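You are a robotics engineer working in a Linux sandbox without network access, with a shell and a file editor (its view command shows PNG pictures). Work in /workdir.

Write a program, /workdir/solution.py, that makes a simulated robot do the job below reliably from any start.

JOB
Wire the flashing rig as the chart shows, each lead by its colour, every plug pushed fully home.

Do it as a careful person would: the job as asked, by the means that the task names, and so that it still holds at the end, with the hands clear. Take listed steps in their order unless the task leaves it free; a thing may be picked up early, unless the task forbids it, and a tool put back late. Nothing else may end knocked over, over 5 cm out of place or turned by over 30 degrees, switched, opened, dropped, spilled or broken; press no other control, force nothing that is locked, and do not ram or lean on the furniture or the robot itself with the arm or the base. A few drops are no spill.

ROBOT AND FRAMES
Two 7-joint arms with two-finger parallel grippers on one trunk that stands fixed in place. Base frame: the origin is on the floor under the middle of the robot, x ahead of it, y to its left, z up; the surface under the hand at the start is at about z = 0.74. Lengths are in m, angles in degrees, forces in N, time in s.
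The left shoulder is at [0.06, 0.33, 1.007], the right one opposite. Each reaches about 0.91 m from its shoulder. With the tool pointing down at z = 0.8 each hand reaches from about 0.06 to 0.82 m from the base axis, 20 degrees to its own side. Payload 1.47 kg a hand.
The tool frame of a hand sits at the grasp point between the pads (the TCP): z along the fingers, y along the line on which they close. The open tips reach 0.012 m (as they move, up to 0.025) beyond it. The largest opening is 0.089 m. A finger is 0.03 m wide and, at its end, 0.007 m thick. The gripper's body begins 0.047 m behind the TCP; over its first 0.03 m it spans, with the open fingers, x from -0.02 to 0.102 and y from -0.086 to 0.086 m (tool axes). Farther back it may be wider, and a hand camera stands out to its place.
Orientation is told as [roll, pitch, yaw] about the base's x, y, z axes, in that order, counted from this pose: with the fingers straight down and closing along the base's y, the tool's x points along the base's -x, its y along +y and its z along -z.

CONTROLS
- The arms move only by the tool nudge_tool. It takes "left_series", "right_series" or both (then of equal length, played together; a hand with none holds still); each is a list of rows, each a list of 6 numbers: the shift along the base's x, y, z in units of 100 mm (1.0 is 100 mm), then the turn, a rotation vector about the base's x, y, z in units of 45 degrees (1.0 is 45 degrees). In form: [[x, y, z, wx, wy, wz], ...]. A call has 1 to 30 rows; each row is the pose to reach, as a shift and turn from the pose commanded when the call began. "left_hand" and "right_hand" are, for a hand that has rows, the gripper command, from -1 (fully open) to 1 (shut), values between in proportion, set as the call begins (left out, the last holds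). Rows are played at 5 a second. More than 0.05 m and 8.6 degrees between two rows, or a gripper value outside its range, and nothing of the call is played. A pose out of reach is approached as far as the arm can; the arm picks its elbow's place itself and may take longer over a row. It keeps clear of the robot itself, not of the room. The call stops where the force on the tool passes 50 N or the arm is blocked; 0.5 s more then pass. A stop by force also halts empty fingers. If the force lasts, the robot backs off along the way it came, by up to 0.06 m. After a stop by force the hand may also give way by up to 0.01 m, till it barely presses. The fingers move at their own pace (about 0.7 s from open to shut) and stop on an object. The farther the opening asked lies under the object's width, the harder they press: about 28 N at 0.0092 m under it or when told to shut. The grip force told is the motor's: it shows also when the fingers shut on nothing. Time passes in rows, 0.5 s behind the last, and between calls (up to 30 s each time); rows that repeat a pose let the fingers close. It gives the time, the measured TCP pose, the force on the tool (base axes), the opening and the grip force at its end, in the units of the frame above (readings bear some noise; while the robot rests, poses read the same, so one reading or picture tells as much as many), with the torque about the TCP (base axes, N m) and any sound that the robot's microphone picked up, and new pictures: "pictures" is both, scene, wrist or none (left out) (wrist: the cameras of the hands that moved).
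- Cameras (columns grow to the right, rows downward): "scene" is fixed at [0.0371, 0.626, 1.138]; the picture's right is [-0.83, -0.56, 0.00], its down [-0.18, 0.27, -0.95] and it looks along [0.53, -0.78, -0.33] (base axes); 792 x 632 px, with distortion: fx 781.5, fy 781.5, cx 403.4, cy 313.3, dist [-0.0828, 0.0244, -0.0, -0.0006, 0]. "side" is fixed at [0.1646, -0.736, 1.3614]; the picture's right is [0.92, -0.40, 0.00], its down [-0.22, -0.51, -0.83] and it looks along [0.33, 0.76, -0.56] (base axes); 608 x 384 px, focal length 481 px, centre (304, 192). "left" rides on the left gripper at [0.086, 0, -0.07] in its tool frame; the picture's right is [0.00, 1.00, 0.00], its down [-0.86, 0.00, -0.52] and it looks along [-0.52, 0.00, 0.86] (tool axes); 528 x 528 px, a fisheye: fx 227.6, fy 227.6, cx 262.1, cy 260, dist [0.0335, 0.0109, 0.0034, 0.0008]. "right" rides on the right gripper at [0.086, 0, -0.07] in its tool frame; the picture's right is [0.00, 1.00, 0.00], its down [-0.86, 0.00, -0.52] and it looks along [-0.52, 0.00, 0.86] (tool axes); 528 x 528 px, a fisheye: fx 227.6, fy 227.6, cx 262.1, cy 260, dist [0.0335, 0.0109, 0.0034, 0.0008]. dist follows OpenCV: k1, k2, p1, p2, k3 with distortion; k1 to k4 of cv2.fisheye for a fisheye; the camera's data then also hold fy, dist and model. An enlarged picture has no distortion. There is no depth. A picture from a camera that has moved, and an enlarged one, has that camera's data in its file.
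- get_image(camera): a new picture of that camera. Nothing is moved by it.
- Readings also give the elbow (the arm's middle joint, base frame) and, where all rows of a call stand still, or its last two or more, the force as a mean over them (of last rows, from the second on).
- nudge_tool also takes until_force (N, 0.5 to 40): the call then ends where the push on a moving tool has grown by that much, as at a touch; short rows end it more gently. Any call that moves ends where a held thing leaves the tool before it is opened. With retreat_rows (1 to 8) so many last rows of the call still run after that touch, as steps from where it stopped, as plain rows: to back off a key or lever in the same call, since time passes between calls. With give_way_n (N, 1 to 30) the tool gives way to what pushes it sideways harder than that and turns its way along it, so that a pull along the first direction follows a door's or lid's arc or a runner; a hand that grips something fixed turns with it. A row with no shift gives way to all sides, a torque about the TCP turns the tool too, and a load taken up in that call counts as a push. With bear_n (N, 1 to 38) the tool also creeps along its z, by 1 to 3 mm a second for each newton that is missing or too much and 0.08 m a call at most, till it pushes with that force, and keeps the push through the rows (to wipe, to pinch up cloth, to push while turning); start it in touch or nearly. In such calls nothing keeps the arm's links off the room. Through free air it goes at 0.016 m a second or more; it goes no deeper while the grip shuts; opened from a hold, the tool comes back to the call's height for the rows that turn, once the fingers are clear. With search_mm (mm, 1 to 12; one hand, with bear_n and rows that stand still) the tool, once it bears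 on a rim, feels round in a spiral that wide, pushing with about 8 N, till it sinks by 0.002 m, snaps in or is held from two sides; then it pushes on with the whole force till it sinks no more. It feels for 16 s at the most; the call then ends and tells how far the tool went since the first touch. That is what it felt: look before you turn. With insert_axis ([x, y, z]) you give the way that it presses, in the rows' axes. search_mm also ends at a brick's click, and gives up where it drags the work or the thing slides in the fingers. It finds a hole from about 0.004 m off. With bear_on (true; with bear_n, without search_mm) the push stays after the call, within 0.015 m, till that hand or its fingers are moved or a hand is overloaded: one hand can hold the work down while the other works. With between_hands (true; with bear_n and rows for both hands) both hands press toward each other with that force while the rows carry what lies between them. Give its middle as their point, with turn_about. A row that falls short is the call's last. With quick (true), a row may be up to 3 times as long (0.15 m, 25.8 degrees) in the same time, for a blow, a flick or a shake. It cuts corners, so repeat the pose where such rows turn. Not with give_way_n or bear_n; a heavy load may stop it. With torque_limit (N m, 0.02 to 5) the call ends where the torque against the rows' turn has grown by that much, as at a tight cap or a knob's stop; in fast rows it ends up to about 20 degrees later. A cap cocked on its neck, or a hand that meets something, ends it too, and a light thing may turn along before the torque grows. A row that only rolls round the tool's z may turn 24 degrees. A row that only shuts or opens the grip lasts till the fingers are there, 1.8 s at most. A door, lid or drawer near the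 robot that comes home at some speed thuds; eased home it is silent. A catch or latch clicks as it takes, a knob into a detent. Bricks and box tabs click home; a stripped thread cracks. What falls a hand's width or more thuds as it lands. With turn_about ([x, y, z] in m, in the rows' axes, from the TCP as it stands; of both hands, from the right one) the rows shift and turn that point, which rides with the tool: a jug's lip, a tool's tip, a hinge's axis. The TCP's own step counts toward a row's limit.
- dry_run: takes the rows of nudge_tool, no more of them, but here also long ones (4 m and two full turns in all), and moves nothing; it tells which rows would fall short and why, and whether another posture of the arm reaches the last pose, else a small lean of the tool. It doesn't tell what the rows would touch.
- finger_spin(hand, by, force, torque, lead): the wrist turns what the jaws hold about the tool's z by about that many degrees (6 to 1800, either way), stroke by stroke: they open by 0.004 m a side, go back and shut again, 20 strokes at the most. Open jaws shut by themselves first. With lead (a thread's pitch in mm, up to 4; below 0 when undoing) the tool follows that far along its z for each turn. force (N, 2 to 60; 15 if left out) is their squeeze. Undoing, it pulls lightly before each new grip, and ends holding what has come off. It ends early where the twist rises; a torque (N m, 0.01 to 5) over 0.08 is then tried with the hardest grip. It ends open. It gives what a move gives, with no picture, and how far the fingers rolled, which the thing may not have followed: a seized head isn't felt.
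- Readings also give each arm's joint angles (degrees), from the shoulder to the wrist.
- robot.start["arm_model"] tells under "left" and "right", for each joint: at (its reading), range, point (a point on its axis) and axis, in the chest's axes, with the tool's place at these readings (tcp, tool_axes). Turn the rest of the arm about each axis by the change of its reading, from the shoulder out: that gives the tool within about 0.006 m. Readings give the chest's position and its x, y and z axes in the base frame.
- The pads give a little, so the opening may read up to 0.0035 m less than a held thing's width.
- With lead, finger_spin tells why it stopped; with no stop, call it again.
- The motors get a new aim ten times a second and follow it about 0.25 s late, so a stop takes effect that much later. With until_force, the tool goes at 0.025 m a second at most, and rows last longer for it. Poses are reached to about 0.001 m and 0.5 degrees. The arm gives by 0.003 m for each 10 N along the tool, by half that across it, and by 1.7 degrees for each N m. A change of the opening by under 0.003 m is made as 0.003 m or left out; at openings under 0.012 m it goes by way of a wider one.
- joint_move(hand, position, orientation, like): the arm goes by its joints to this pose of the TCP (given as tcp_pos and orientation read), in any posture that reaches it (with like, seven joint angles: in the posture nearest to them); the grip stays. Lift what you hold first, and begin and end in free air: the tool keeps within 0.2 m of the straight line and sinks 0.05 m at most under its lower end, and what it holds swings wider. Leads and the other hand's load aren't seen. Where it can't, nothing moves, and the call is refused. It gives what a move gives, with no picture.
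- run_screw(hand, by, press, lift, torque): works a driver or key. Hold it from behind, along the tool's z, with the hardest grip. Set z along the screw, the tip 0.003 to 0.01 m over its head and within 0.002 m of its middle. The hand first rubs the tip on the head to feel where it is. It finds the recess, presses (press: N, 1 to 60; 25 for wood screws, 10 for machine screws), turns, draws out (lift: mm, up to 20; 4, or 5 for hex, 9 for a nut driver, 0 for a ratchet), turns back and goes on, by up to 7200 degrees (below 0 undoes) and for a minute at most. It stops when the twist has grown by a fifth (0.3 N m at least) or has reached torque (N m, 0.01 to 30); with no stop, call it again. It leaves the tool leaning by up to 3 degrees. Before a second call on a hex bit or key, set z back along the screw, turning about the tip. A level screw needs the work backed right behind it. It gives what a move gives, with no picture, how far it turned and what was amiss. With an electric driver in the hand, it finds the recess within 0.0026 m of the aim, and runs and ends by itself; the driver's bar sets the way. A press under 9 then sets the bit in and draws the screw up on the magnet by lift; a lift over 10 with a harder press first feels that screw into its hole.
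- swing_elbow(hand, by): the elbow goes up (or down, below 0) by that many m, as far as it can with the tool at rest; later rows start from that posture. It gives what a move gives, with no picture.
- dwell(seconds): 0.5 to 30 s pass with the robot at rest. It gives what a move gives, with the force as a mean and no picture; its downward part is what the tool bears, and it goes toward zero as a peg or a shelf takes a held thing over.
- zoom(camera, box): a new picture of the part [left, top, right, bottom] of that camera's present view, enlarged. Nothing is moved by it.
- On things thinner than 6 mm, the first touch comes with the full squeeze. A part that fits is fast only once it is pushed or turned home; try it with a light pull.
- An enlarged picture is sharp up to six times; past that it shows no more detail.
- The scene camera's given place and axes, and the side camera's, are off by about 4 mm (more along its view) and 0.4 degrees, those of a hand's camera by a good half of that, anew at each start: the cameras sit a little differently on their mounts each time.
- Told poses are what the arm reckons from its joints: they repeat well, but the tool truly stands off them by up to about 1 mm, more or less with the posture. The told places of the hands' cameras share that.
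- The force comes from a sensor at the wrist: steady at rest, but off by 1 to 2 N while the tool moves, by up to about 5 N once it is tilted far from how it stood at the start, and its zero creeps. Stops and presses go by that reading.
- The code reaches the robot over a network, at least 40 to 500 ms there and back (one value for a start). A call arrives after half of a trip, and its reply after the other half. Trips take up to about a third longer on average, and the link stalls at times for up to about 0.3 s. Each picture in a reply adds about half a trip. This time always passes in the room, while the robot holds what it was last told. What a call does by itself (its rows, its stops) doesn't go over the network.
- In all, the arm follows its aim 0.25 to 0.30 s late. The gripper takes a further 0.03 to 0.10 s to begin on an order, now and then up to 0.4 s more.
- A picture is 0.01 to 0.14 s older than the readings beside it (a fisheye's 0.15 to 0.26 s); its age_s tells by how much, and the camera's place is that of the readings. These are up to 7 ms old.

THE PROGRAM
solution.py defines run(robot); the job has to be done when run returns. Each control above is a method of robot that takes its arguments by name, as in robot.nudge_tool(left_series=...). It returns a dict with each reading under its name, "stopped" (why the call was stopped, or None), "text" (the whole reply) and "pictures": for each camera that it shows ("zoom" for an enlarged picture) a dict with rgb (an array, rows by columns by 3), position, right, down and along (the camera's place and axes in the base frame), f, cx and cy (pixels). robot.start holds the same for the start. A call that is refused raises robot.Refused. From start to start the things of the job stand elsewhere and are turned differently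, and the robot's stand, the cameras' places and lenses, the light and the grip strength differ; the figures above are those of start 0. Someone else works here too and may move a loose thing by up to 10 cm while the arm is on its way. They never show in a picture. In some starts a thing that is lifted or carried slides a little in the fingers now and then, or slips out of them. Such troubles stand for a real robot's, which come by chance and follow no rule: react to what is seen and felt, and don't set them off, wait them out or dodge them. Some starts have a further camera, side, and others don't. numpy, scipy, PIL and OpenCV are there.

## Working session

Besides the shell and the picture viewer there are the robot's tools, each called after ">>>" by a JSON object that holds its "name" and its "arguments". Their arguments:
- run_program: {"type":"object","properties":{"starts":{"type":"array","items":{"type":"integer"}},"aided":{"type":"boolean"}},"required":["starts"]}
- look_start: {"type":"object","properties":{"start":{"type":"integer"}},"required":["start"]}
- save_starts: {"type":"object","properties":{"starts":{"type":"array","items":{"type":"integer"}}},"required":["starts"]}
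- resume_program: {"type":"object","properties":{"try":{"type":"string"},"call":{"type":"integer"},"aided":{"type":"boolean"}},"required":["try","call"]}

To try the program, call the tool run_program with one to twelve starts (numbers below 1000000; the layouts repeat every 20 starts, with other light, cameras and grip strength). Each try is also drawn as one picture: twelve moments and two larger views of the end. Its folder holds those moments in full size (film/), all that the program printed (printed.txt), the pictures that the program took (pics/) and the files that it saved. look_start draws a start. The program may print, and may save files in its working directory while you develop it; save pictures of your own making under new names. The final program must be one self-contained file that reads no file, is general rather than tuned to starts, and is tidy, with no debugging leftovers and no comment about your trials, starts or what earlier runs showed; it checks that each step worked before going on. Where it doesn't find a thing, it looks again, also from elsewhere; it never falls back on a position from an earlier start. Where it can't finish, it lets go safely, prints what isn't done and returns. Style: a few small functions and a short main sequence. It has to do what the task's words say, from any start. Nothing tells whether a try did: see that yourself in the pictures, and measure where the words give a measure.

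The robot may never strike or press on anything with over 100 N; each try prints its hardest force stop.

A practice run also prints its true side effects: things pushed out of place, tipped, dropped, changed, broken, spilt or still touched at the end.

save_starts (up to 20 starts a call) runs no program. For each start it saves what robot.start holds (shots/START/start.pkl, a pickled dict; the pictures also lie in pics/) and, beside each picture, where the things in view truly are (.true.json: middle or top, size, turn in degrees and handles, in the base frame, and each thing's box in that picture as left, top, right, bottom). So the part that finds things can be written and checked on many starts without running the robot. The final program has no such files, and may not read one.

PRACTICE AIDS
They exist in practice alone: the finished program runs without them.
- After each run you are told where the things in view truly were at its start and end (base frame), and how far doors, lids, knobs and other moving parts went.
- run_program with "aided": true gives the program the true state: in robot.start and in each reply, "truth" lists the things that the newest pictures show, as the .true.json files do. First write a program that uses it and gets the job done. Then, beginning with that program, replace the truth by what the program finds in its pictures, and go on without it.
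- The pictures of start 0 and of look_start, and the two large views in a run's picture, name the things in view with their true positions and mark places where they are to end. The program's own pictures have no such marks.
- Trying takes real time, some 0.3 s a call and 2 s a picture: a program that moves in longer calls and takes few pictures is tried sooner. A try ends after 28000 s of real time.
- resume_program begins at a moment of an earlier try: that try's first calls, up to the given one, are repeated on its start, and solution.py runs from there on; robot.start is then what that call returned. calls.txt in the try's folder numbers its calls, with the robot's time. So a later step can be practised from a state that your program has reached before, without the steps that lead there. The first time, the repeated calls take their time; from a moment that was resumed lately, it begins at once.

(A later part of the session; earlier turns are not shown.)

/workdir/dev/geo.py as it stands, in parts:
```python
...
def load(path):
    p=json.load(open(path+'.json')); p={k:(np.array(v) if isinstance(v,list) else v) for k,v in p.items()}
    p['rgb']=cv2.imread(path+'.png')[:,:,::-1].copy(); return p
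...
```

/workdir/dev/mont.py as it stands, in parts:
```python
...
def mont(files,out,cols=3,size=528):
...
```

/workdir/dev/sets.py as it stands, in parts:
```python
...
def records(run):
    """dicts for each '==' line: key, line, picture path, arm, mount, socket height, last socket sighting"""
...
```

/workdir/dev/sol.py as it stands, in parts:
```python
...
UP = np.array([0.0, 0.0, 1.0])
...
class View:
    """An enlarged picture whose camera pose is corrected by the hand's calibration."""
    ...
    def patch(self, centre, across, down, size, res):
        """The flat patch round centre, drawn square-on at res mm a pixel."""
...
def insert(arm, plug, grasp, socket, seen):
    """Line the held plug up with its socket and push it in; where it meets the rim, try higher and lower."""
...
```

```bash
cd /workdir; python3 dev/summ.py runs/019_start31 runs/019_start32 | cut -c1-200; grep -n "^==\|^!!\|^>>" runs/019_start31/log.txt | grep -v "rear\|slide\|close\|measure_socket\|line_up" | sed -n 1,75p | cut -c1-170
```

```text
019_start31 surv 0.72 lab 0.85 empty 0.91 0.43 full 0.80 0.63 gap -4.73 4.41 close 0.66 like 0.62 slide 0.90 lineup 0.78 H [771.65, 769.92] pushes 13 q7 159.6
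      !! FAULT deaf
      >> push_home red
      !! FAULT drop 0.32038676995268167
      !! line_up red BOARD JIG PLUS Miss('the plug slipped out')
      !! insert red BOARD JIG PLUS Miss('the plug slipped out')
      !! pick_up red Miss('the hand was stopped on its way')
      !! measure_socket DC SUPPLY MINUS Miss('the socket is not where it was sighted')
      !! inspect_socket black DC SUPPLY MINUS Miss('the socket is not where it was sighted')
      !! FAULT off [0.         0.01386629 1.79994659]
      !! FAULT drop 0.3165029477335386
      !! line_up black BOARD JIG MINUS Miss('the plug slipped out')
      !! insert black BOARD JIG MINUS Miss('the plug slipped out')
      !! pick_up black Miss('the hand was stopped on its way')
      !! FAULT drop 0.400426377808599
      !! line_up yellow BOARD JIG DATA Miss('the plug slipped out')
      !! insert yellow BOARD JIG DATA Miss('the plug slipped out')
      !! FAULT deaf
      >> push_home yellow
      !! FAULT deaf
      >> push_home white
      !! measure_socket DC SUPPLY PLUS Miss('the socket is not where it was sighted')
      !! inspect_socket red DC SUPPLY PLUS Miss('the socket is not where it was sighted')
      >> push_home black
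      >> push_home black
019_start32 surv 0.82 lab 0.85 empty 0.92 0.36 full 0.91 0.77 gap -1.34 10.37 close 0.85 like 0.66 slide 0.75 lineup 0.79 H [771.11, 771.63] pushes 9 q7 168.7
      !! FAULT off [0.         1.79993813 0.01492418]
      !! FAULT drop 0.5738740956286441
      !! line_up red BOARD JIG PLUS Miss('the plug slipped out')
      !! insert red BOARD JIG PLUS Miss('the plug slipped out')
      !! pick_up red Miss('the hand was stopped on its way')
      !! pick_up red Miss('the hand was stopped on its way')
      !! FAULT short
      >> push_home black
      271 nudge l t=446.5 [1.8, -0.1, 0.7, 0.0, 0.0, 0.0]  p [429.3, 190.4, 786.2] o [0.0, 2.9, -0.8] F [-4.5, 0.7, 3.1] w 0.0119 q7 -134.4 stopped in row 3 (left hand): the fo
      >> push_home black
      !! FAULT drop 0.784914164020245
      !! line_up black BOARD JIG MINUS Miss('the plug slipped out')
      !! insert black BOARD JIG MINUS Miss('the plug slipped out')
      !! pick_up black Miss('the hand was stopped on its way')
      !! FAULT drop 0.429588534424463
      !! line_up yellow BOARD JIG DATA Miss('the plug slipped out')
      !! insert yellow BOARD JIG DATA Miss('the plug slipped out')
      !! FAULT off [ 0.          0.88039945 -1.56999899]
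      !! FAULT drop 0.47167578122376974
      !! line_up white SERVICE BOX HOST Miss('the plug slipped out')
      !! insert white SERVICE BOX HOST Miss('the plug slipped out')
      !! FAULT off [ 0.         -0.61708066  1.6909203 ]
1:>> connect red DC SUPPLY PLUS
18:== survey  {DC SUPPLY PLUS:S(0.87,[539.8 279.9 772. ],0.0), BOARD JIG PLUS:S(0.89,[539.6 126.4 772. ],0.0), DC SUPPLY MINUS:S(0.85,[539.9 240.6 772. ],0.0), BOARD JIG 
42:== calibrate DC SUPPLY PLUS [544.09 280.97 771.65]
43:== mount left [ 0.53  2.46  0.34 -0.01  0.01  0.05]
50:== inspect_socket red DC SUPPLY PLUS [S(0.91,[544.2 281.  771.7],-0.0), None]
54:== scan_for_plugs red [S(0.93,[479.8 240.4 751.7],-0.3), S(0.96,[480.6 332.6 751.7],0.1)]
59:== find_plug red S(0.97,[480.8 332.4 751.7],-0.3)
68:== pick_up red G(reach=[ 32.39  -0.58 -21.75],top=[ -0.68  29.82 119.25])
79:!! FAULT deaf
80:>> push red
93:== push red 15.38
94:== insert red DC SUPPLY PLUS None
103:== inspect_socket red DC SUPPLY PLUS [S(0.94,[544.9 281.  771.7],-0.1), 0]
104:>> push_home red
109:>> push red
122:== push red 18.58
123:== push_home red None
132:== inspect_socket red DC SUPPLY PLUS [S(0.94,[546.5 281.4 771.7],-0.6), 0]
133:== connect red DC SUPPLY PLUS True
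134:>> connect red BOARD JIG PLUS
143:== inspect_socket red BOARD JIG PLUS [S(0.91,[545.7 126.3 771.7],-0.3), None]
147:== scan_for_plugs red [S(0.94,[483.3 238.4 751.7],9.6)]
152:== find_plug red S(0.97,[483.7 238.3 751.7],8.9)
161:== pick_up red G(reach=[ 32.12  -0.3  -21.67],top=[ -0.69  29.15 118.88])
164:!! FAULT drop 0.32038676995268167
171:!! insert red BOARD JIG PLUS Miss('the plug slipped out')
172:>> lay_down red
176:== lay_down red None
182:== inspect_socket red BOARD JIG PLUS [S(0.91,[545.4 126.1 771.7],-0.2), None]
186:== scan_for_plugs red [S(0.95,[509.  207.9 751.7],-0.5)]
191:== find_plug red S(0.97,[509.  207.5 751.7],-1.2)
195:>> draw_clear 
221:== draw_clear  None
222:!! pick_up red Miss('the hand was stopped on its way')
223:>> lay_down red
229:== lay_down red None
235:== inspect_socket red BOARD JIG PLUS [S(0.91,[545.9 126.3 771.7],-0.4), None]
239:== scan_for_plugs red [S(0.95,[484.8 127.6 751.7],-22.0)]
247:== scan_for_plugs red [S(0.89,[483.6 127.6 751.7],-22.4)]
255:== scan_for_plugs red [S(0.91,[484.9 127.3 751.7],-22.2)]
263:== scan_for_plugs red [S(0.93,[484.7 127.5 751.7],-20.5)]
268:== find_plug red S(0.69,[485.3 127.4 751.7],-22.3)
277:== pick_up red G(reach=[ 32.04  -0.17 -25.8 ],top=[ -0.7   26.95 122.49])
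286:>> push red
298:== push red 24.63
299:== insert red BOARD JIG PLUS None
308:== inspect_socket red BOARD JIG PLUS [S(0.95,[556.3 125.1 771.7],-3.1), 0]
309:== connect red BOARD JIG PLUS True
310:>> connect black DC SUPPLY MINUS
318:!! inspect_socket black DC SUPPLY MINUS Miss('the socket is not where it was sighted')
319:>> lay_down black
323:== lay_down black None
338:== survey  {DC SUPPLY MINUS:S(0.84,[559.3 217.7 772. ],0.0)}
346:== inspect_socket black DC SUPPLY MINUS [S(0.94,[560.4 217.7 771.7],-4.0), None]
350:== scan_for_plugs black [S(0.94,[505.  191.6 751.7],-2.4), S(0.84,[497.4 100.9 751.7],-0.4)]
355:== find_plug black S(0.97,[505.4 191.7 751.7],-1.9)
364:== pick_up black G(reach=[ 32.24  -0.39 -22.55],top=[ -0.67  29.08 119.93])
365:!! FAULT off [0.         0.01386629 1.79994659]
376:>> push black
390:== push black 17.92
391:== insert black DC SUPPLY MINUS None
400:== inspect_socket black DC SUPPLY MINUS [S(0.85,[563.  217.4 771.7],-3.1), 0]
401:== connect black DC SUPPLY MINUS True
402:>> connect black BOARD JIG MINUS
411:== inspect_socket black BOARD JIG MINUS [S(0.92,[559.1 166.8 771.7],-3.3), None]
415:== scan_for_plugs black [S(0.90,[501.3 100.6 751.7],-14.8)]
420:== find_plug black S(0.95,[501.9 101.  751.7],-13.8)
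429:== pick_up black G(reach=[ 32.05  -0.32 -21.45],top=[ -0.72  29.32 118.96])
432:!! FAULT drop 0.3165029477335386
440:!! insert black BOARD JIG MINUS Miss('the plug slipped out')
441:>> lay_down black
445:== lay_down black None
451:== inspect_socket black BOARD JIG MINUS [S(0.93,[559.  167.1 771.7],-3.3), None]
455:== scan_for_plugs black [S(0.89,[515.1 109.3 751.7],-14.4)]
460:== find_plug black S(0.94,[515.1 109.6 751.7],-13.3)
```

View /workdir/runs/019_start31/film.png

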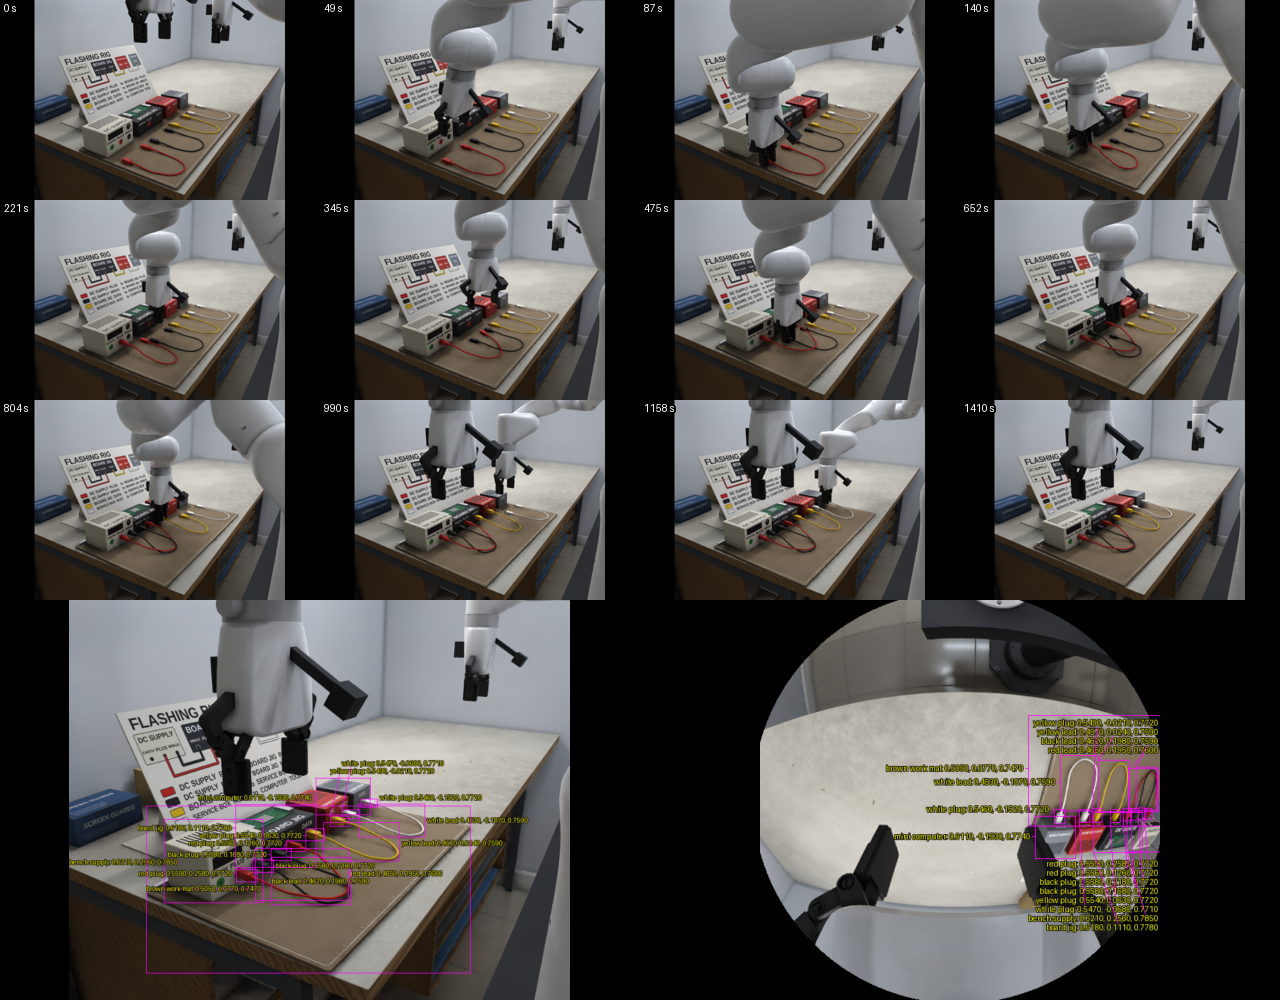

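```bash
cd /workdir; sed -n 191,308p runs/019_start31/log.txt | grep -v zoom | cut -c1-215
```

```text
== find_plug red S(0.97,[509.  207.5 751.7],-1.2)
   138 nudge l t=243.8 [0.0, 0.0, 0.0, 0.0, 0.0, 0.0] {'left_hand': 0.53} p [508.5, 207.6, 836.0] o [0.1, 0.2, -0.7] F [0.2, 0.1, 0.0] w 0.0208 q7 -138.0  
   139 nudge l t=245.2 [-3.5, -0.1, 0.0, -0.1, -0.2, -0.5] {'until_force': 8} p [505.7, 207.5, 835.9] o [0.0, -0.5, -1.2] F [-0.1, 0.1, -0.1] w 0.0208 q7 -138.2  
   140 nudge l t=248.4 [-0.7, 0.0, -60.2, 0.0, 0.5, -0.0] {'until_force': 8} p [504.0, 206.9, 783.1] o [0.1, 0.2, -1.2] F [-0.2, 0.1, 1.0] w 0.0208 q7 -133.6 stopped in row 4 (left hand): the force on the tool chang
>> draw_clear 
   141 nudge l t=250.7 [0.0, 0.0, 28.6, -0.1, -0.2, -0.0] {'until_force': 8} p [504.2, 207.3, 811.3] o [0.1, 0.2, -1.2] F [0.2, 0.0, -0.1] w 0.0208 q7 -136.0  
   142 nudge l t=252.3 [0.0, 0.0, 0.0, 0.0, 0.0, 0.0] {'left_hand': 0.73} p [504.2, 207.2, 811.2] o [0.2, 0.2, -1.2] F [0.1, 0.1, -0.3] w 0.0119 q7 -136.0  
   143 nudge l t=254.9 [-37.2, 1.2, 0.0, -0.2, -0.2, -0.0] {'until_force': 8} p [467.2, 208.5, 810.7] o [-0.2, -0.2, -1.3] F [0.2, -0.1, 0.1] w 0.0119 q7 -135.9  
   144 nudge l t=257.2 [-0.2, -0.1, -35.0, 0.2, 0.2, 0.1] {'until_force': 8} p [466.5, 207.2, 782.9] o [0.1, 0.1, -1.3] F [-0.5, 0.2, 1.3] w 0.0116 q7 -132.2 stopped in row 3 (left hand): the force on the tool chang
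   145 nudge l t=259.5 [0.0, 0.0, 28.8, -0.1, -0.1, 0.1] {'until_force': 8} p [466.0, 207.2, 811.6] o [0.2, 0.1, -1.3] F [0.1, 0.2, 0.0] w 0.0119 q7 -135.1  
   146 nudge l t=261.1 [0.0, 0.0, 0.0, 0.0, 0.0, 0.0] {'left_hand': 0.53} p [466.1, 207.2, 811.6] o [0.1, 0.1, -1.3] F [0.1, 0.0, -0.1] w 0.0208 q7 -135.1  
   147 nudge l t=264.8 [64.9, -0.2, 0.0, -0.1, -0.1, 0.1] {'until_force': 8} p [529.3, 206.7, 811.3] o [-0.1, 0.0, -1.3] F [-5.7, 0.6, 1.9] w 0.0208 q7 -136.4  
   148 nudge l t=266.2 [1.7, 0.3, 0.3, 0.1, -0.0, 0.1] {'until_force': 8} p [529.3, 206.8, 811.3] o [-0.1, 0.1, -1.3] F [-8.7, -0.3, 1.5] w 0.0208 q7 -136.5  
   149 nudge l t=267.6 [1.7, 0.2, 0.3, 0.1, -0.1, 0.1] {'until_force': 8} p [529.5, 206.6, 811.4] o [-0.1, 0.1, -1.2] F [-11.9, 0.3, 2.7] w 0.0208 q7 -136.4  
   150 nudge l t=268.9 [1.5, 0.4, 0.2, 0.1, -0.1, -0.0] {'until_force': 8} p [530.2, 206.3, 811.8] o [0.3, 0.0, -1.3] F [-13.5, -0.2, 3.8] w 0.0208 q7 -136.2  
   151 nudge l t=270.1 [0.8, 0.7, -36.1, -0.3, 0.0, 0.1] {'until_force': 8} p [530.4, 206.2, 812.0] o [0.4, -0.1, -1.4] F [-1.1, 0.1, 1.4] w 0.0208 q7 -136.0 stopped in row 1 (left hand): the force on the tool chang
   152 nudge l t=271.5 [0.0, 0.0, -0.3, -0.4, 0.1, 0.2] {'until_force': 8} p [530.2, 206.4, 811.3] o [-0.3, 0.0, -1.3] F [-1.3, 0.0, 1.4] w 0.0208 q7 -136.4  
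   153 nudge l t=272.8 [0.0, 0.0, 0.0, 0.0, 0.0, 0.0] {'left_hand': 0.53} p [530.2, 206.3, 811.3] o [-0.3, 0.0, -1.3] F [-1.2, 0.2, 1.3] w 0.0208 q7 -136.4  
   154 nudge l t=275.8 [-45.2, 1.7, 0.0, 0.3, -0.0, 0.1] {'until_force': 8} p [485.7, 207.7, 811.0] o [0.1, 0.3, -1.3] F [0.1, 0.0, 0.0] w 0.0208 q7 -135.5  
   155 nudge l t=278.1 [-0.7, 0.3, -35.3, -0.1, -0.3, 0.1] {'until_force': 8} p [484.3, 207.1, 783.1] o [0.4, 0.0, -1.3] F [0.0, 0.6, 2.0] w 0.0208 q7 -131.8 stopped in row 3 (left hand): the force on the tool chang
   156 nudge l t=280.4 [0.0, 0.0, 28.6, -0.4, 0.0, 0.1] {'until_force': 8} p [484.3, 207.4, 811.3] o [0.1, 0.3, -1.2] F [0.1, 0.0, -0.1] w 0.0208 q7 -134.7  
   157 nudge l t=281.9 [0.0, 0.0, 0.0, 0.0, 0.0, 0.0] {'left_hand': 0.64} p [484.2, 207.4, 811.2] o [0.1, 0.3, -1.2] F [-0.1, 0.1, 0.1] w 0.0159 q7 -134.7  
   158 nudge l t=284.7 [-40.2, 1.4, 0.0, -0.1, -0.3, -0.0] {'until_force': 8} p [444.3, 208.7, 811.0] o [-0.3, -0.1, -1.2] F [0.0, 0.0, -0.1] w 0.0159 q7 -134.5  
   159 nudge l t=287.3 [-0.3, 0.1, -35.3, 0.3, 0.1, -0.0] {'until_force': 8} p [443.6, 209.5, 776.5] o [0.4, -0.2, -1.3] F [0.1, 0.6, 0.7] w 0.0157 q7 -130.6  
   160 nudge l t=290.8 [-0.0, -0.0, -11.0, 0.0, 0.0, 0.0] {'until_force': 3} p [444.0, 208.6, 771.4] o [0.4, -0.1, -1.3] F [0.1, 0.0, 0.1] w 0.0159 q7 -129.7 stopped in row 14 (left hand): the force on the tool chan
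   161 nudge l t=292.2 [0.0, 0.0, 2.0, 0.0, 0.0, 0.0]  p [444.1, 209.1, 773.2] o [0.4, -0.1, -1.3] F [0.3, -0.1, -0.2] w 0.0159 q7 -130.0  
   162 nudge l t=293.5 [-0.1, -0.3, 0.5, -0.4, 0.1, 0.1] {'until_force': 8} p [444.2, 208.8, 773.4] o [-0.3, 0.0, -1.3] F [0.1, 0.2, 0.0] w 0.0159 q7 -130.6  
   163 nudge l t=295.1 [0.0, 0.0, 0.0, 0.0, 0.0, 0.0] {'left_hand': 1.0} p [444.2, 208.9, 773.5] o [-0.3, 0.0, -1.3] F [-0.1, 0.1, 0.2] w 0.0027 q7 -130.6  
   164 nudge l t=297.8 [0.0, 0.0, 38.2, 0.3, -0.0, 0.1] {'until_force': 8} p [444.0, 208.3, 811.5] o [0.1, 0.2, -1.3] F [-0.1, -0.1, -0.1] w 0.0027 q7 -134.5  
   165 nudge l t=302.3 [-8.6, -81.8, 0.2, -0.1, -0.2, 1.1] {'until_force': 8} p [435.2, 127.1, 812.1] o [0.0, -0.4, -0.4] F [0.1, 0.2, 0.1] w 0.0027 q7 -123.3  
== draw_clear  None
!! pick_up red Miss('the hand was stopped on its way')
>> lay_down red
   166 nudge l t=304.1 [-15.0, 0.1, -0.0, 0.0, 0.0, 0.0] {'until_force': 15} p [420.6, 127.0, 812.1] o [0.0, -0.4, -0.4] F [0.1, 0.2, 0.2] w 0.0027 q7 -123.3  
   167 nudge l t=309.2 [-0.0, -0.0, -46.4, 0.0, 0.0, 0.0] {'until_force': 4} p [420.3, 126.7, 774.5] o [0.0, -0.4, -0.4] F [0.1, 0.3, 1.8] w 0.0027 q7 -118.1 stopped in row 22 (left hand): the force on the tool chan
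   168 nudge l t=310.9 [0.0, 0.0, 0.0, 0.0, 0.0, 0.0] {'left_hand': 0.53} p [420.2, 126.5, 774.7] o [0.0, -0.4, -0.3] F [-0.2, -1.2, 1.4] w 0.0208 q7 -118.1  
   169 nudge l t=313.5 [0.0, 0.0, 90.3, 0.0, 0.0, 0.0]  p [420.0, 126.8, 864.3] o [0.0, -0.4, -0.4] F [0.3, 0.2, 0.0] w 0.0208 q7 -126.1  
   170 nudge l t=315.5 [0.0, 0.0, 0.0, 0.0, 0.0, 0.0] {'left_hand': -1.0} p [420.1, 126.8, 864.3] o [0.0, -0.4, -0.1] F [0.1, 0.2, 0.0] w 0.0883 q7 -125.9  
== lay_down red None
   171 nudge l t=317.3 [74.5, -0.4, 0.7, 0.0, 0.4, 0.1]  p [494.3, 126.4, 864.9] o [-0.2, 0.1, -0.1] F [0.0, 0.0, 0.1] w 0.0883 q7 -129.6  
   172 nudge l t=320.2 [0.3, 0.0, -43.2, 0.2, -0.1, 0.1] {'until_force': 8} p [494.1, 126.8, 821.4] o [-0.2, 0.1, -0.1] F [0.1, 0.0, 0.4] w 0.0883 q7 -126.5  
== measure_socket BOARD JIG PLUS [S(0.95,[546.1 126.3 771.7],-0.4), S(0.91,[545.9 126.3 771.7],-0.4)]
== rear red S(0.13,[517.6 125.9 771.7],-0.4) gap 14.51
== inspect_socket red BOARD JIG PLUS [S(0.91,[545.9 126.3 771.7],-0.4), None]
   174 nudge l t=322.3 [0.0, 0.0, 43.6, 0.0, 0.0, 0.0]  p [494.7, 126.7, 865.4] o [0.2, 0.1, -0.1] F [0.1, 0.3, 0.1] w 0.0883 q7 -130.1  
   175 nudge l t=323.9 [-3.8, -0.4, 36.3, -0.2, -0.1, 0.1]  p [491.3, 126.2, 901.4] o [0.2, 0.0, 0.3] F [0.1, 0.2, 0.2] w 0.0883 q7 -131.8  
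== scan_for_plugs red [S(0.95,[484.8 127.6 751.7],-22.0)]
   177 nudge l t=326.5 [-6.5, 1.4, -36.4, -0.2, 0.0, -22.3]  p [484.4, 127.6, 865.6] o [-0.1, -0.1, -22.1] F [0.1, 0.3, 0.2] w 0.0883 q7 -148.7  
   178 nudge l t=328.9 [0.4, -0.0, -29.9, 0.1, 0.1, 0.1] {'until_force': 8} p [484.8, 127.8, 835.7] o [-0.1, -0.1, -22.0] F [0.1, 0.4, 0.2] w 0.0883 q7 -146.4  
== close red S(0.66,[485.1 127.2 751.7],-22.2) off [ 0.34 -0.39  0.  ]
   180 nudge l t=331.0 [0.0, 0.0, 29.3, 0.0, 0.0, 0.0]  p [485.0, 128.1, 864.8] o [-0.1, -0.1, -22.0] F [0.0, 0.1, 0.1] w 0.0883 q7 -148.7  
   181 nudge l t=333.1 [5.9, 128.2, 36.9, 0.1, 0.1, 22.0]  p [490.9, 256.2, 902.1] o [0.0, 0.4, 0.1] F [0.0, -0.1, 0.1] w 0.0883 q7 -145.8  
== scan_for_plugs red [S(0.89,[483.6 127.6 751.7],-22.4)]
   183 nudge l t=336.0 [-7.3, -128.6, -37.1, -0.1, -0.4, -22.5]  p [483.4, 127.2, 864.5] o [0.0, -0.4, -22.2] F [0.0, 0.4, 0.2] w 0.0883 q7 -148.7  
   184 nudge l t=338.4 [0.2, 0.4, -28.8, 0.2, 0.4, -0.2] {'until_force': 8} p [483.8, 127.6, 835.4] o [0.0, -0.3, -22.6] F [0.0, 0.1, 0.1] w 0.0883 q7 -146.9  
== close red S(0.66,[485.3 126.9 751.7],-22.2) off [ 1.79 -0.67  0.  ]
   186 nudge l t=340.4 [0.0, 0.0, 29.6, 0.0, 0.0, 0.0]  p [484.0, 127.6, 865.0] o [0.0, -0.1, -22.6] F [0.0, 0.3, 0.2] w 0.0883 q7 -149.6  
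   187 nudge l t=342.6 [6.9, -131.3, 36.7, 0.0, 0.1, 22.6]  p [490.9, -3.8, 902.2] o [0.0, 0.4, 0.1] F [-0.1, 0.3, 0.2] w 0.0883 q7 -119.3  
== scan_for_plugs red [S(0.91,[484.9 127.3 751.7],-22.2)]
   189 nudge l t=345.4 [-6.0, 131.1, -37.2, -0.1, -0.4, -22.3]  p [485.0, 127.4, 864.8] o [0.1, -0.1, -22.1] F [0.1, 0.3, 0.3] w 0.0883 q7 -149.5  
   190 nudge l t=347.7 [-0.1, -0.1, -29.1, -0.1, 0.1, -0.1] {'until_force': 8} p [484.4, 127.1, 835.6] o [0.1, -0.1, -22.1] F [0.1, 0.5, 0.5] w 0.0883 q7 -147.0  
== close red S(0.67,[485.1 127.3 751.7],-22.3) off [ 0.2  -0.03  0.  ]
   192 nudge l t=349.8 [0.0, 0.0, 29.4, 0.0, 0.0, 0.0]  p [484.6, 127.1, 865.1] o [0.1, -0.2, -22.1] F [-0.1, 0.2, 0.1] w 0.0883 q7 -149.4  
   193 nudge l t=351.7 [-103.7, -0.8, 36.6, -0.1, 0.2, 22.1]  p [381.5, 126.6, 902.1] o [-0.3, 0.1, -0.4] F [0.0, 0.2, 0.0] w 0.0883 q7 -124.1  
== scan_for_plugs red [S(0.93,[484.7 127.5 751.7],-20.5)]
   195 nudge l t=354.3 [103.2, 0.9, -37.1, 0.3, -0.2, -20.1]  p [484.0, 127.6, 864.6] o [0.2, 0.0, -20.4] F [0.1, 0.1, -0.1] w 0.0883 q7 -149.7  
   196 nudge l t=356.7 [0.7, -0.1, -28.9, -0.2, 0.1, -0.1] {'until_force': 8} p [484.5, 126.6, 835.7] o [0.2, 0.0, -20.4] F [-0.1, 0.1, 0.2] w 0.0883 q7 -147.0  
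== close red S(0.69,[485.3 127.4 751.7],-22.3) off [ 0.57 -0.05  0.  ]
== find_plug red S(0.69,[485.3 127.4 751.7],-22.3)
   198 nudge l t=359.1 [0.0, 0.0, 0.0, 0.0, 0.0, 0.0] {'left_hand': 0.53} p [484.5, 126.7, 835.8] o [0.2, 0.0, -20.4] F [0.0, 0.3, 0.1] w 0.0213 q7 -147.0  
   199 nudge l t=360.5 [-2.9, 2.2, 0.0, -0.2, 0.1, -1.9] {'until_force': 8} p [482.3, 129.2, 835.9] o [-0.3, 0.1, -22.6] F [-0.1, 0.3, 0.1] w 0.0213 q7 -150.0  
   200 nudge l t=364.1 [-0.7, -0.3, -60.2, 0.2, -0.2, 0.3] {'until_force': 8} p [480.8, 129.0, 775.1] o [0.1, -0.1, -22.1] F [0.1, 0.0, 0.5] w 0.0213 q7 -143.7  
   201 nudge l t=365.9 [-0.0, -0.0, -11.0, 0.0, 0.0, 0.0] {'until_force': 3} p [480.7, 129.1, 775.1] o [0.0, 0.0, -22.1] F [-0.6, 0.9, 1.9] w 0.0213 q7 -143.7 stopped in row 6 (left hand): the force on the tool chan
   202 nudge l t=367.2 [0.0, 0.0, 2.0, 0.0, 0.0, 0.0]  p [481.7, 129.6, 777.5] o [0.1, -0.1, -22.1] F [0.0, 0.1, 0.1] w 0.0213 q7 -143.9  
   203 nudge l t=368.6 [-0.1, -0.7, 0.5, -0.1, 0.1, -0.2] {'until_force': 8} p [481.3, 128.1, 777.4] o [0.1, -0.1, -22.1] F [-0.1, 0.1, -0.1] w 0.0213 q7 -143.7  
   204 nudge l t=370.2 [0.0, 0.0, 0.0, 0.0, 0.0, 0.0] {'left_hand': 1.0} p [481.2, 128.2, 777.4] o [0.1, -0.1, -22.1] F [0.0, 0.3, 0.1] w 0.0119 q7 -143.8  
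== pick_up red G(reach=[ 32.04  -0.17 -25.8 ],top=[ -0.7   26.95 122.49])
   206 nudge l t=373.1 [0.0, 0.0, 34.3, -0.1, 0.1, -0.0] {'until_force': 8} p [480.9, 128.6, 812.1] o [-0.3, 0.2, -22.1] F [0.0, 0.3, -0.3] w 0.0119 q7 -146.9  
   207 nudge l t=375.1 [23.0, -1.8, -0.4, 0.3, -0.3, 21.7] {'until_force': 8} p [504.3, 126.9, 811.6] o [0.1, -0.1, -0.8] F [-0.1, 0.2, 0.0] w 0.0119 q7 -128.6  
   208 nudge l t=376.9 [-0.4, -0.1, -14.1, -0.1, 0.1, 0.4] {'until_force': 8} p [503.4, 126.4, 797.7] o [0.1, -0.2, -0.3] F [0.0, 0.2, 0.1] w 0.0119 q7 -126.8  
== slide 0.66 0.01
== line_up red BOARD JIG PLUS [G(reach=[ 31.92  -0.19 -25.87],top=[ -0.7   26.95 122.49]), S(0.82,[545.7 126.3 771.7],-0.4)]
   210 nudge l t=378.8 [7.9, 0.4, -0.2, -0.1, 0.2, -0.1] {'until_force': 8} p [512.1, 126.7, 797.1] o [-0.2, 0.3, -0.3] F [-0.2, 0.3, 0.0] w 0.0119 q7 -127.5  
   211 nudge l t=380.2 [-0.8, 0.1, 0.4, 0.2, -0.3, -0.1] {'until_force': 8} p [511.1, 126.6, 797.8] o [0.1, -0.2, -0.3] F [-0.1, 0.1, 0.0] w 0.0119 q7 -127.1  
>> push red
   212 nudge l t=382.0 [6.0, -0.0, 0.0, 0.0, 0.0, 0.0]  p [516.7, 127.0, 797.2] o [0.1, -0.1, -0.4] F [-0.4, -0.5, -1.5] w 0.0119 q7 -128.0  
   213 nudge l t=383.6 [3.0, -0.1, -0.3, 0.0, 0.0, 0.0]  p [518.3, 126.7, 797.2] o [0.1, 0.0, -0.4] F [-3.8, 0.2, 1.2] w 0.0119 q7 -128.1  
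   214 nudge l t=385.2 [3.0, -0.0, 0.2, 0.0, 0.0, 0.0]  p [521.0, 127.0, 797.3] o [0.1, 0.1, -0.4] F [-4.6, 0.2, 1.4] w 0.0119 q7 -128.3  
   215 nudge l t=386.7 [3.0, -0.0, 0.3, 0.0, 0.0, 0.0]  p [522.6, 126.9, 797.5] o [0.2, 0.4, -0.4] F [-7.4, 0.2, 1.2] w 0.0119 q7 -128.5  
   216 nudge l t=388.3 [3.0, -0.0, 0.2, 0.0, 0.0, 0.0]  p [523.6, 126.6, 797.6] o [0.3, 0.6, -0.4] F [-11.0, 1.8, 3.1] w 0.0119 q7 -128.6  
   217 nudge l t=389.9 [3.0, 0.3, 0.6, 0.0, 0.0, 0.0]  p [524.9, 126.6, 797.7] o [0.4, 0.8, -0.4] F [-14.7, 2.6, 4.2] w 0.0119 q7 -128.8  
   218 nudge l t=391.4 [3.0, 0.5, 0.7, 0.0, 0.0, 0.0]  p [527.4, 126.9, 797.7] o [0.3, 0.9, -0.6] F [-13.7, 0.8, 1.6] w 0.0119 q7 -129.1  
   219 nudge l t=393.0 [3.0, 0.1, 0.3, 0.0, 0.0, 0.0]  p [529.1, 126.7, 797.6] o [0.4, 1.0, -0.5] F [-16.5, 1.9, 3.4] w 0.0119 q7 -129.1  ['heard: snap']
   220 nudge l t=394.5 [3.0, 0.3, 0.7, 0.0, 0.0, 0.0]  p [538.4, 126.1, 797.8] o [-0.1, 0.4, -0.8] F [-2.5, -3.8, -5.0] w 0.0124 q7 -129.7  
   221 nudge l t=395.9 [-1.0, -0.8, -1.0, 0.0, 0.0, 0.0]  p [538.4, 126.0, 797.7] o [0.0, 0.2, -0.6] F [-1.6, -2.2, -3.5] w 0.0124 q7 -129.4  
   222 nudge l t=397.2 [-0.6, -0.5, -0.7, 0.0, 0.0, 0.0]  p [538.3, 126.0, 797.7] o [0.0, 0.1, -0.6] F [-1.6, -1.9, -2.8] w 0.0124 q7 -129.2  
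== push red 24.63
== insert red BOARD JIG PLUS None
   223 nudge l t=398.8 [0.0, 0.0, 0.0, 0.0, 0.0, 0.0] {'left_hand': 0.53} p [539.6, 126.7, 798.8] o [0.0, 0.1, -0.6] F [-0.1, 0.1, 0.2] w 0.0213 q7 -129.4  
   224 nudge l t=401.0 [0.0, 0.0, 66.2, 0.0, 0.0, 0.0]  p [539.4, 126.3, 865.0] o [0.0, 0.1, -0.6] F [0.0, 0.2, 0.0] w 0.0213 q7 -133.7  
   225 nudge l t=402.8 [0.0, 0.0, 0.0, 0.0, 0.0, 0.0] {'left_hand': -1.0} p [539.5, 126.4, 864.9] o [0.0, 0.1, -0.6] F [0.2, 0.2, -0.1] w 0.0888 q7 -133.7  
   226 nudge l t=404.3 [-44.9, 0.0, 0.1, -0.0, -0.1, 0.6]  p [494.1, 127.1, 865.1] o [0.1, -0.1, -0.1] F [0.1, 0.3, 0.1] w 0.0888 q7 -132.9  
   227 nudge l t=407.3 [0.5, -0.7, -43.4, -0.1, 0.1, 0.1] {'until_force': 8} p [494.4, 125.7, 821.4] o [0.1, -0.1, -0.1] F [0.2, 0.2, 0.3] w 0.0888 q7 -129.0  
== measure_socket BOARD JIG PLUS [S(0.95,[556.3 125.1 771.7],-3.1), S(0.49,[556.5 125.1 771.7],-3.1)]
== rear red S(0.96,[543.1 125.1 771.7],-3.1) gap -0.75
== inspect_socket red BOARD JIG PLUS [S(0.95,[556.3 125.1 771.7],-3.1), 0]
```

```bash
cd /workdir; cat > tmp/m1.py <<'E'
import sys; sys.path.insert(0,'dev')
from sets import *; from mont import mont
import sol, cv2
from sol import View, heading, UP
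R=records('runs/019_start31')
ims=[]
for r in [r for r in R if r['key']=='scan_for_plugs'][:8]:
    v=View(load(r['path']),r['mount'])
    im=v.patch(np.array([500,200,772.]),np.array([0,-1.,0]),np.array([-1.,0,0]),(300,300),0.6)
    im=np.ascontiguousarray(np.uint8(im[...,::-1])); cv2.putText(im,r['path'][-8:],(5,18),0,.6,(0,255,0),1)
    for y in (281,241,168,126): cv2.circle(im,(int(250-(y-200)/.6),int(250-(546-500)/.6)),3,(255,0,255),-1)
    ims.append(im)
mont(ims,'tmp/a.png',4,400)
E
python3 tmp/m1.py; sed -n '310,340p' runs/019_start31/log.txt | grep -v zoom | cut -c1-200
```

```text
>> connect black DC SUPPLY MINUS
   229 nudge l t=409.5 [0.0, 0.0, 43.6, 0.0, 0.0, 0.0]  p [495.1, 126.3, 865.0] o [0.1, -0.1, -0.1] F [-0.1, 0.0, 0.0] w 0.0888 q7 -133.2  
   230 nudge l t=412.1 [-105.1, 114.3, 135.0, -0.1, 0.1, 0.1]  p [389.5, 240.3, 1000.3] o [-0.1, 0.0, 0.5] F [0.2, 0.0, 0.0] w 0.0888 q7 -135.9  
   231 joint l t=413.1  {'position': [0.39, 0.24059857348383162, 1.0]} p [390.5, 240.9, 1000.2] o [-0.1, 0.0, 0.0] F [-0.2, 0.1, 0.2] w 0.0888 q7 -133.3  
   232 nudge l t=415.5 [104.4, -0.3, -135.2, 0.1, 0.0, 0.0]  p [494.1, 240.2, 864.8] o [0.0, 0.1, -0.1] F [0.0, 0.1, 0.0] w 0.0888 q7 -139.0  
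   233 nudge l t=418.4 [0.8, 0.4, -43.1, -0.0, -0.1, 0.1] {'until_force': 8} p [495.0, 240.7, 821.3] o [0.0, 0.1, -0.1] F [-0.1, 0.1, 0.4] w 0.0888 q7 -136.0  
!! measure_socket DC SUPPLY MINUS Miss('the socket is not where it was sighted')
!! inspect_socket black DC SUPPLY MINUS Miss('the socket is not where it was sighted')
>> lay_down black
   235 nudge l t=420.8 [0.0, 0.0, 0.0, 0.0, 0.0, 0.0] {'left_hand': 0.53} p [495.0, 240.7, 821.3] o [0.0, 0.1, -0.1] F [0.0, 0.0, 0.2] w 0.0208 q7 -136.0  
   236 nudge l t=422.6 [0.0, 0.0, 43.7, 0.0, 0.0, 0.0]  p [495.3, 241.3, 865.2] o [0.0, 0.1, -0.1] F [0.0, 0.3, 0.1] w 0.0208 q7 -138.8  
   237 nudge l t=424.4 [0.0, 0.0, 0.0, 0.0, 0.0, 0.0] {'left_hand': -1.0} p [495.3, 241.3, 865.1] o [0.0, 0.1, -0.1] F [-0.1, 0.3, -0.1] w 0.0883 q7 -138.8  
== lay_down black None
   238 nudge l t=427.1 [-105.3, 158.7, 134.9, -0.0, -0.1, 0.1]  p [389.7, 399.1, 1000.2] o [0.0, -0.2, 0.0] F [-0.1, 0.0, 0.1] w 0.0883 q7 -154.2  
   239 joint l t=428.1  {'position': [0.39, 0.4, 1.0]} p [390.0, 400.6, 1000.3] o [0.0, -0.2, 0.0] F [0.0, 0.0, 0.0] w 0.0883 q7 -153.8  
   240 nudge l t=430.0 [-40.0, -75.6, -43.3, 0.0, -19.8, 0.0]  p [350.0, 324.3, 956.4] o [-0.2, -19.6, 0.2] F [0.0, 0.1, 0.3] w 0.0883 q7 -138.9  
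   242 nudge l t=432.9 [0.0, -169.3, 0.6, 0.2, -0.4, -0.1]  p [349.7, 154.7, 957.8] o [0.1, -20.0, -0.2] F [-0.3, 0.1, 0.2] w 0.0883 q7 -113.5  
   244 nudge l t=436.4 [40.3, 245.3, 42.2, -0.1, 20.0, 0.2]  p [390.4, 401.0, 999.0] o [0.0, -0.3, -0.1] F [-0.2, 0.0, 0.2] w 0.0883 q7 -154.4  
   245 joint l t=437.3  {'position': [0.39, 0.4, 1.0]} p [390.3, 400.6, 1000.2] o [0.0, -0.3, -0.1] F [-0.1, 0.2, 0.1] w 0.0883 q7 -153.9  
   246 nudge r t=439.3 [-40.1, 74.6, -42.7, 0.1, -19.9, 0.0]  p [349.1, -325.2, 956.7] o [-0.1, -19.9, -0.2] F [-0.9, -1.1, -0.1] w 0.0888 q7 -138.8  
   248 nudge r t=442.2 [0.9, 170.2, 0.3, 0.1, -0.1, 0.2]  p [350.3, -154.7, 957.3] o [0.1, -20.3, 0.2] F [-1.3, -1.4, -0.2] w 0.0888 q7 -113.1  
   250 nudge r t=445.6 [39.7, -245.3, 42.7, -0.1, 20.3, -0.2]  p [390.7, -400.4, 999.7] o [0.0, -0.1, 0.0] F [-0.7, -1.3, 0.1] w 0.0888 q7 -154.1  
   251 joint r t=446.6  {'position': [0.39, -0.4, 1.0]} p [390.6, -400.2, 999.6] o [0.0, -0.1, 0.0] F [-0.5, -1.2, -0.1] w 0.0888 q7 -154.1  
== survey  {DC SUPPLY MINUS:S(0.84,[559.3 217.7 772. ],0.0)}
   252 nudge l t=449.1 [-0.3, -182.9, -0.2, 0.0, 0.3, 0.1]  p [389.8, 216.9, 999.3] o [0.0, 0.2, 0.0] F [0.0, 0.5, 0.3] w 0.0883 q7 -135.7  
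   253 joint l t=450.2  {'position': [0.39, 0.21766329622142278, 1.0]} p [389.5, 217.5, 1000.2] o [0.0, 0.1, 0.0] F [0.1, 0.4, 0.1] w 0.0883 q7 -131.0  
```

View /workdir/tmp/a.png

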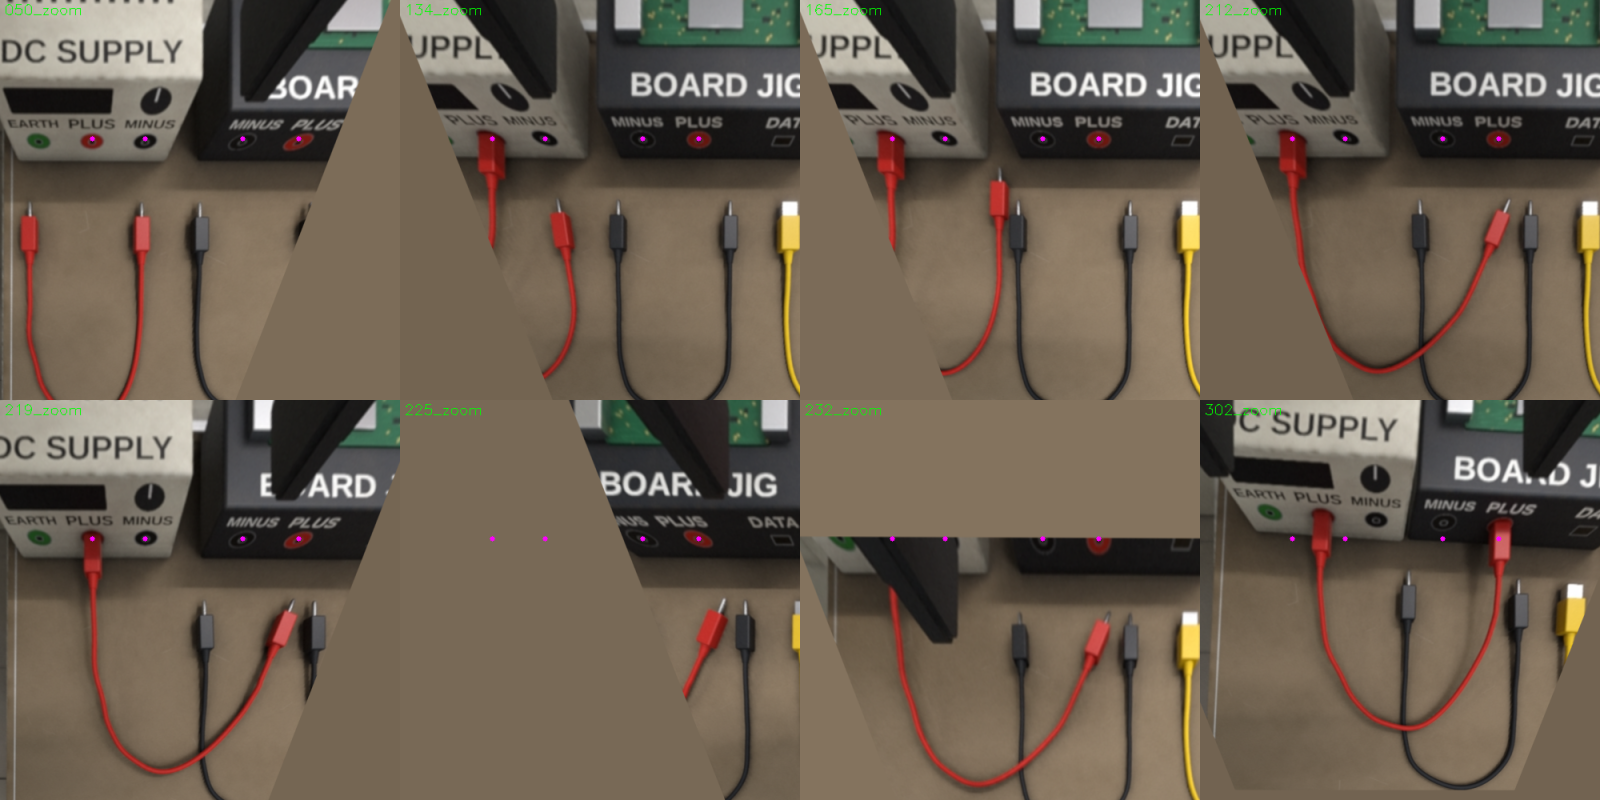

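```bash
cd /workdir; sed -n '215,224p' runs/019_start31/calls.txt | cut -c1-160; cat > solution.py <<'E'
import numpy as np
def show(r, tag):
    out = []
    for t in r.get("truth", []):
        if any(k in t["name"] for k in ("supply", "jig", "mat", "red plug")):
            out.append(f"{t['name'][:9]} {t.get('middle')} {t.get('turn', t.get('turned'))}")
    print(tag, r.get("time_s"), r.get("left_tcp_pos"), r.get("left_force"), r.get("heard"), "; ".join(out))
def run(robot):
    for step in (0, 3, 3, 3):
        rows = [[step / 100 * min(1, k / 2), 0, 0, 0, 0, 0] for k in range(1, 5)]
        show(robot.nudge_tool(left_series=rows, pictures="scene"), step)
        if step == 0: continue
E
```

```text
215 386.7 s nudge_tool
216 388.3 s nudge_tool
217 389.9 s nudge_tool
218 391.4 s nudge_tool
219 393.0 s nudge_tool
220 394.5 s nudge_tool
221 395.9 s nudge_tool
222 397.2 s nudge_tool
223 398.8 s nudge_tool
224 401.0 s nudge_tool
```

>>> {"name": "resume_program", "arguments": {"try": "runs/019_start31", "call": 218, "aided": true}}

```text
start 31: the program ran to its end; ended at 398 s after 4 calls; force stops 0; side effects: fr red lead b is still touched; picture: runs/020_start31/film.png
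truly, at the start (base frame, m): red lead middle [0.385, 0.287, 0.749]; red plug middle [0.482, 0.333, 0.752], turned -90.0 degrees; red plug middle [0.481, 0.241, 0.752], turned -90.0 degrees; black lead middle [0.385, 0.146, 0.749]; black plug middle [0.481, 0.193, 0.752], turned -90.0 degrees; black plug middle [0.481, 0.101, 0.752], turned -90.0 degrees; yellow lead middle [0.385, 0.007, 0.749]; yellow plug middle [0.481, 0.053, 0.752], turned -90.0 degrees; yellow plug middle [0.481, -0.039, 0.752], turned -90.0 degrees; white lead middle [0.385, -0.134, 0.749]; white plug middle [0.479, -0.087, 0.751], turned -90.0 degrees; white plug middle [0.479, -0.179, 0.751], turned -90.0 degrees; mini computer middle [0.593, -0.151, 0.774], turned -90.0 degrees; service box middle [0.593, -0.038, 0.774], turned -90.0 degrees; bench supply middle [0.594, 0.282, 0.785], turned -90.0 degrees; brown work mat middle [0.481, 0.077, 0.747], turned -90.0 degrees
truly, at the end (base frame, m): red lead middle [0.443, 0.204, 0.761]; red plug middle [0.534, 0.281, 0.772], turned -90.0 degrees; red plug middle [0.534, 0.127, 0.772], turned -90.0 degrees; black lead middle [0.387, 0.146, 0.749]; black plug middle [0.483, 0.191, 0.752], turned -90.0 degrees; black plug middle [0.483, 0.1, 0.752], turned -91.0 degrees; yellow lead middle [0.386, 0.007, 0.749]; yellow plug middle [0.482, 0.053, 0.752], turned -90.0 degrees; yellow plug middle [0.482, -0.04, 0.752], turned -90.0 degrees; white lead middle [0.385, -0.134, 0.749]; white plug middle [0.48, -0.088, 0.751], turned -90.0 degrees; white plug middle [0.479, -0.18, 0.751], turned -90.0 degrees; board jig middle [0.596, 0.113, 0.778], turned -90.0 degrees; brown work mat middle [0.483, 0.077, 0.747], turned -90.0 degrees; bench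 supply middle [0.597, 0.281, 0.785], turned -90.0 degrees; service box middle [0.594, -0.039, 0.774], turned -90.0 degrees
0 393.0 [0.5276, 0.1265, 0.7978] [-13.5, 0.7, 1.6] snap red plug None None; red plug None None; board jig None None; brown wor None None; bench sup None None
3 394.6 [0.5293, 0.1267, 0.7977] [-15.9, 1.0, 2.9] None red plug None None; red plug None None; board jig None None; brown wor None None; bench sup None None
3 396.3 [0.5299, 0.1265, 0.7977] [-21.9, 2.5, 5.6] None red plug None None; red plug None None; board jig None None; brown wor None None; bench sup None None
3 398.0 [0.5303, 0.1264, 0.7976] [-27.4, 3.6, 7.6] None red plug None None; red plug None None; board jig None None; brown wor None None; bench sup None None
```

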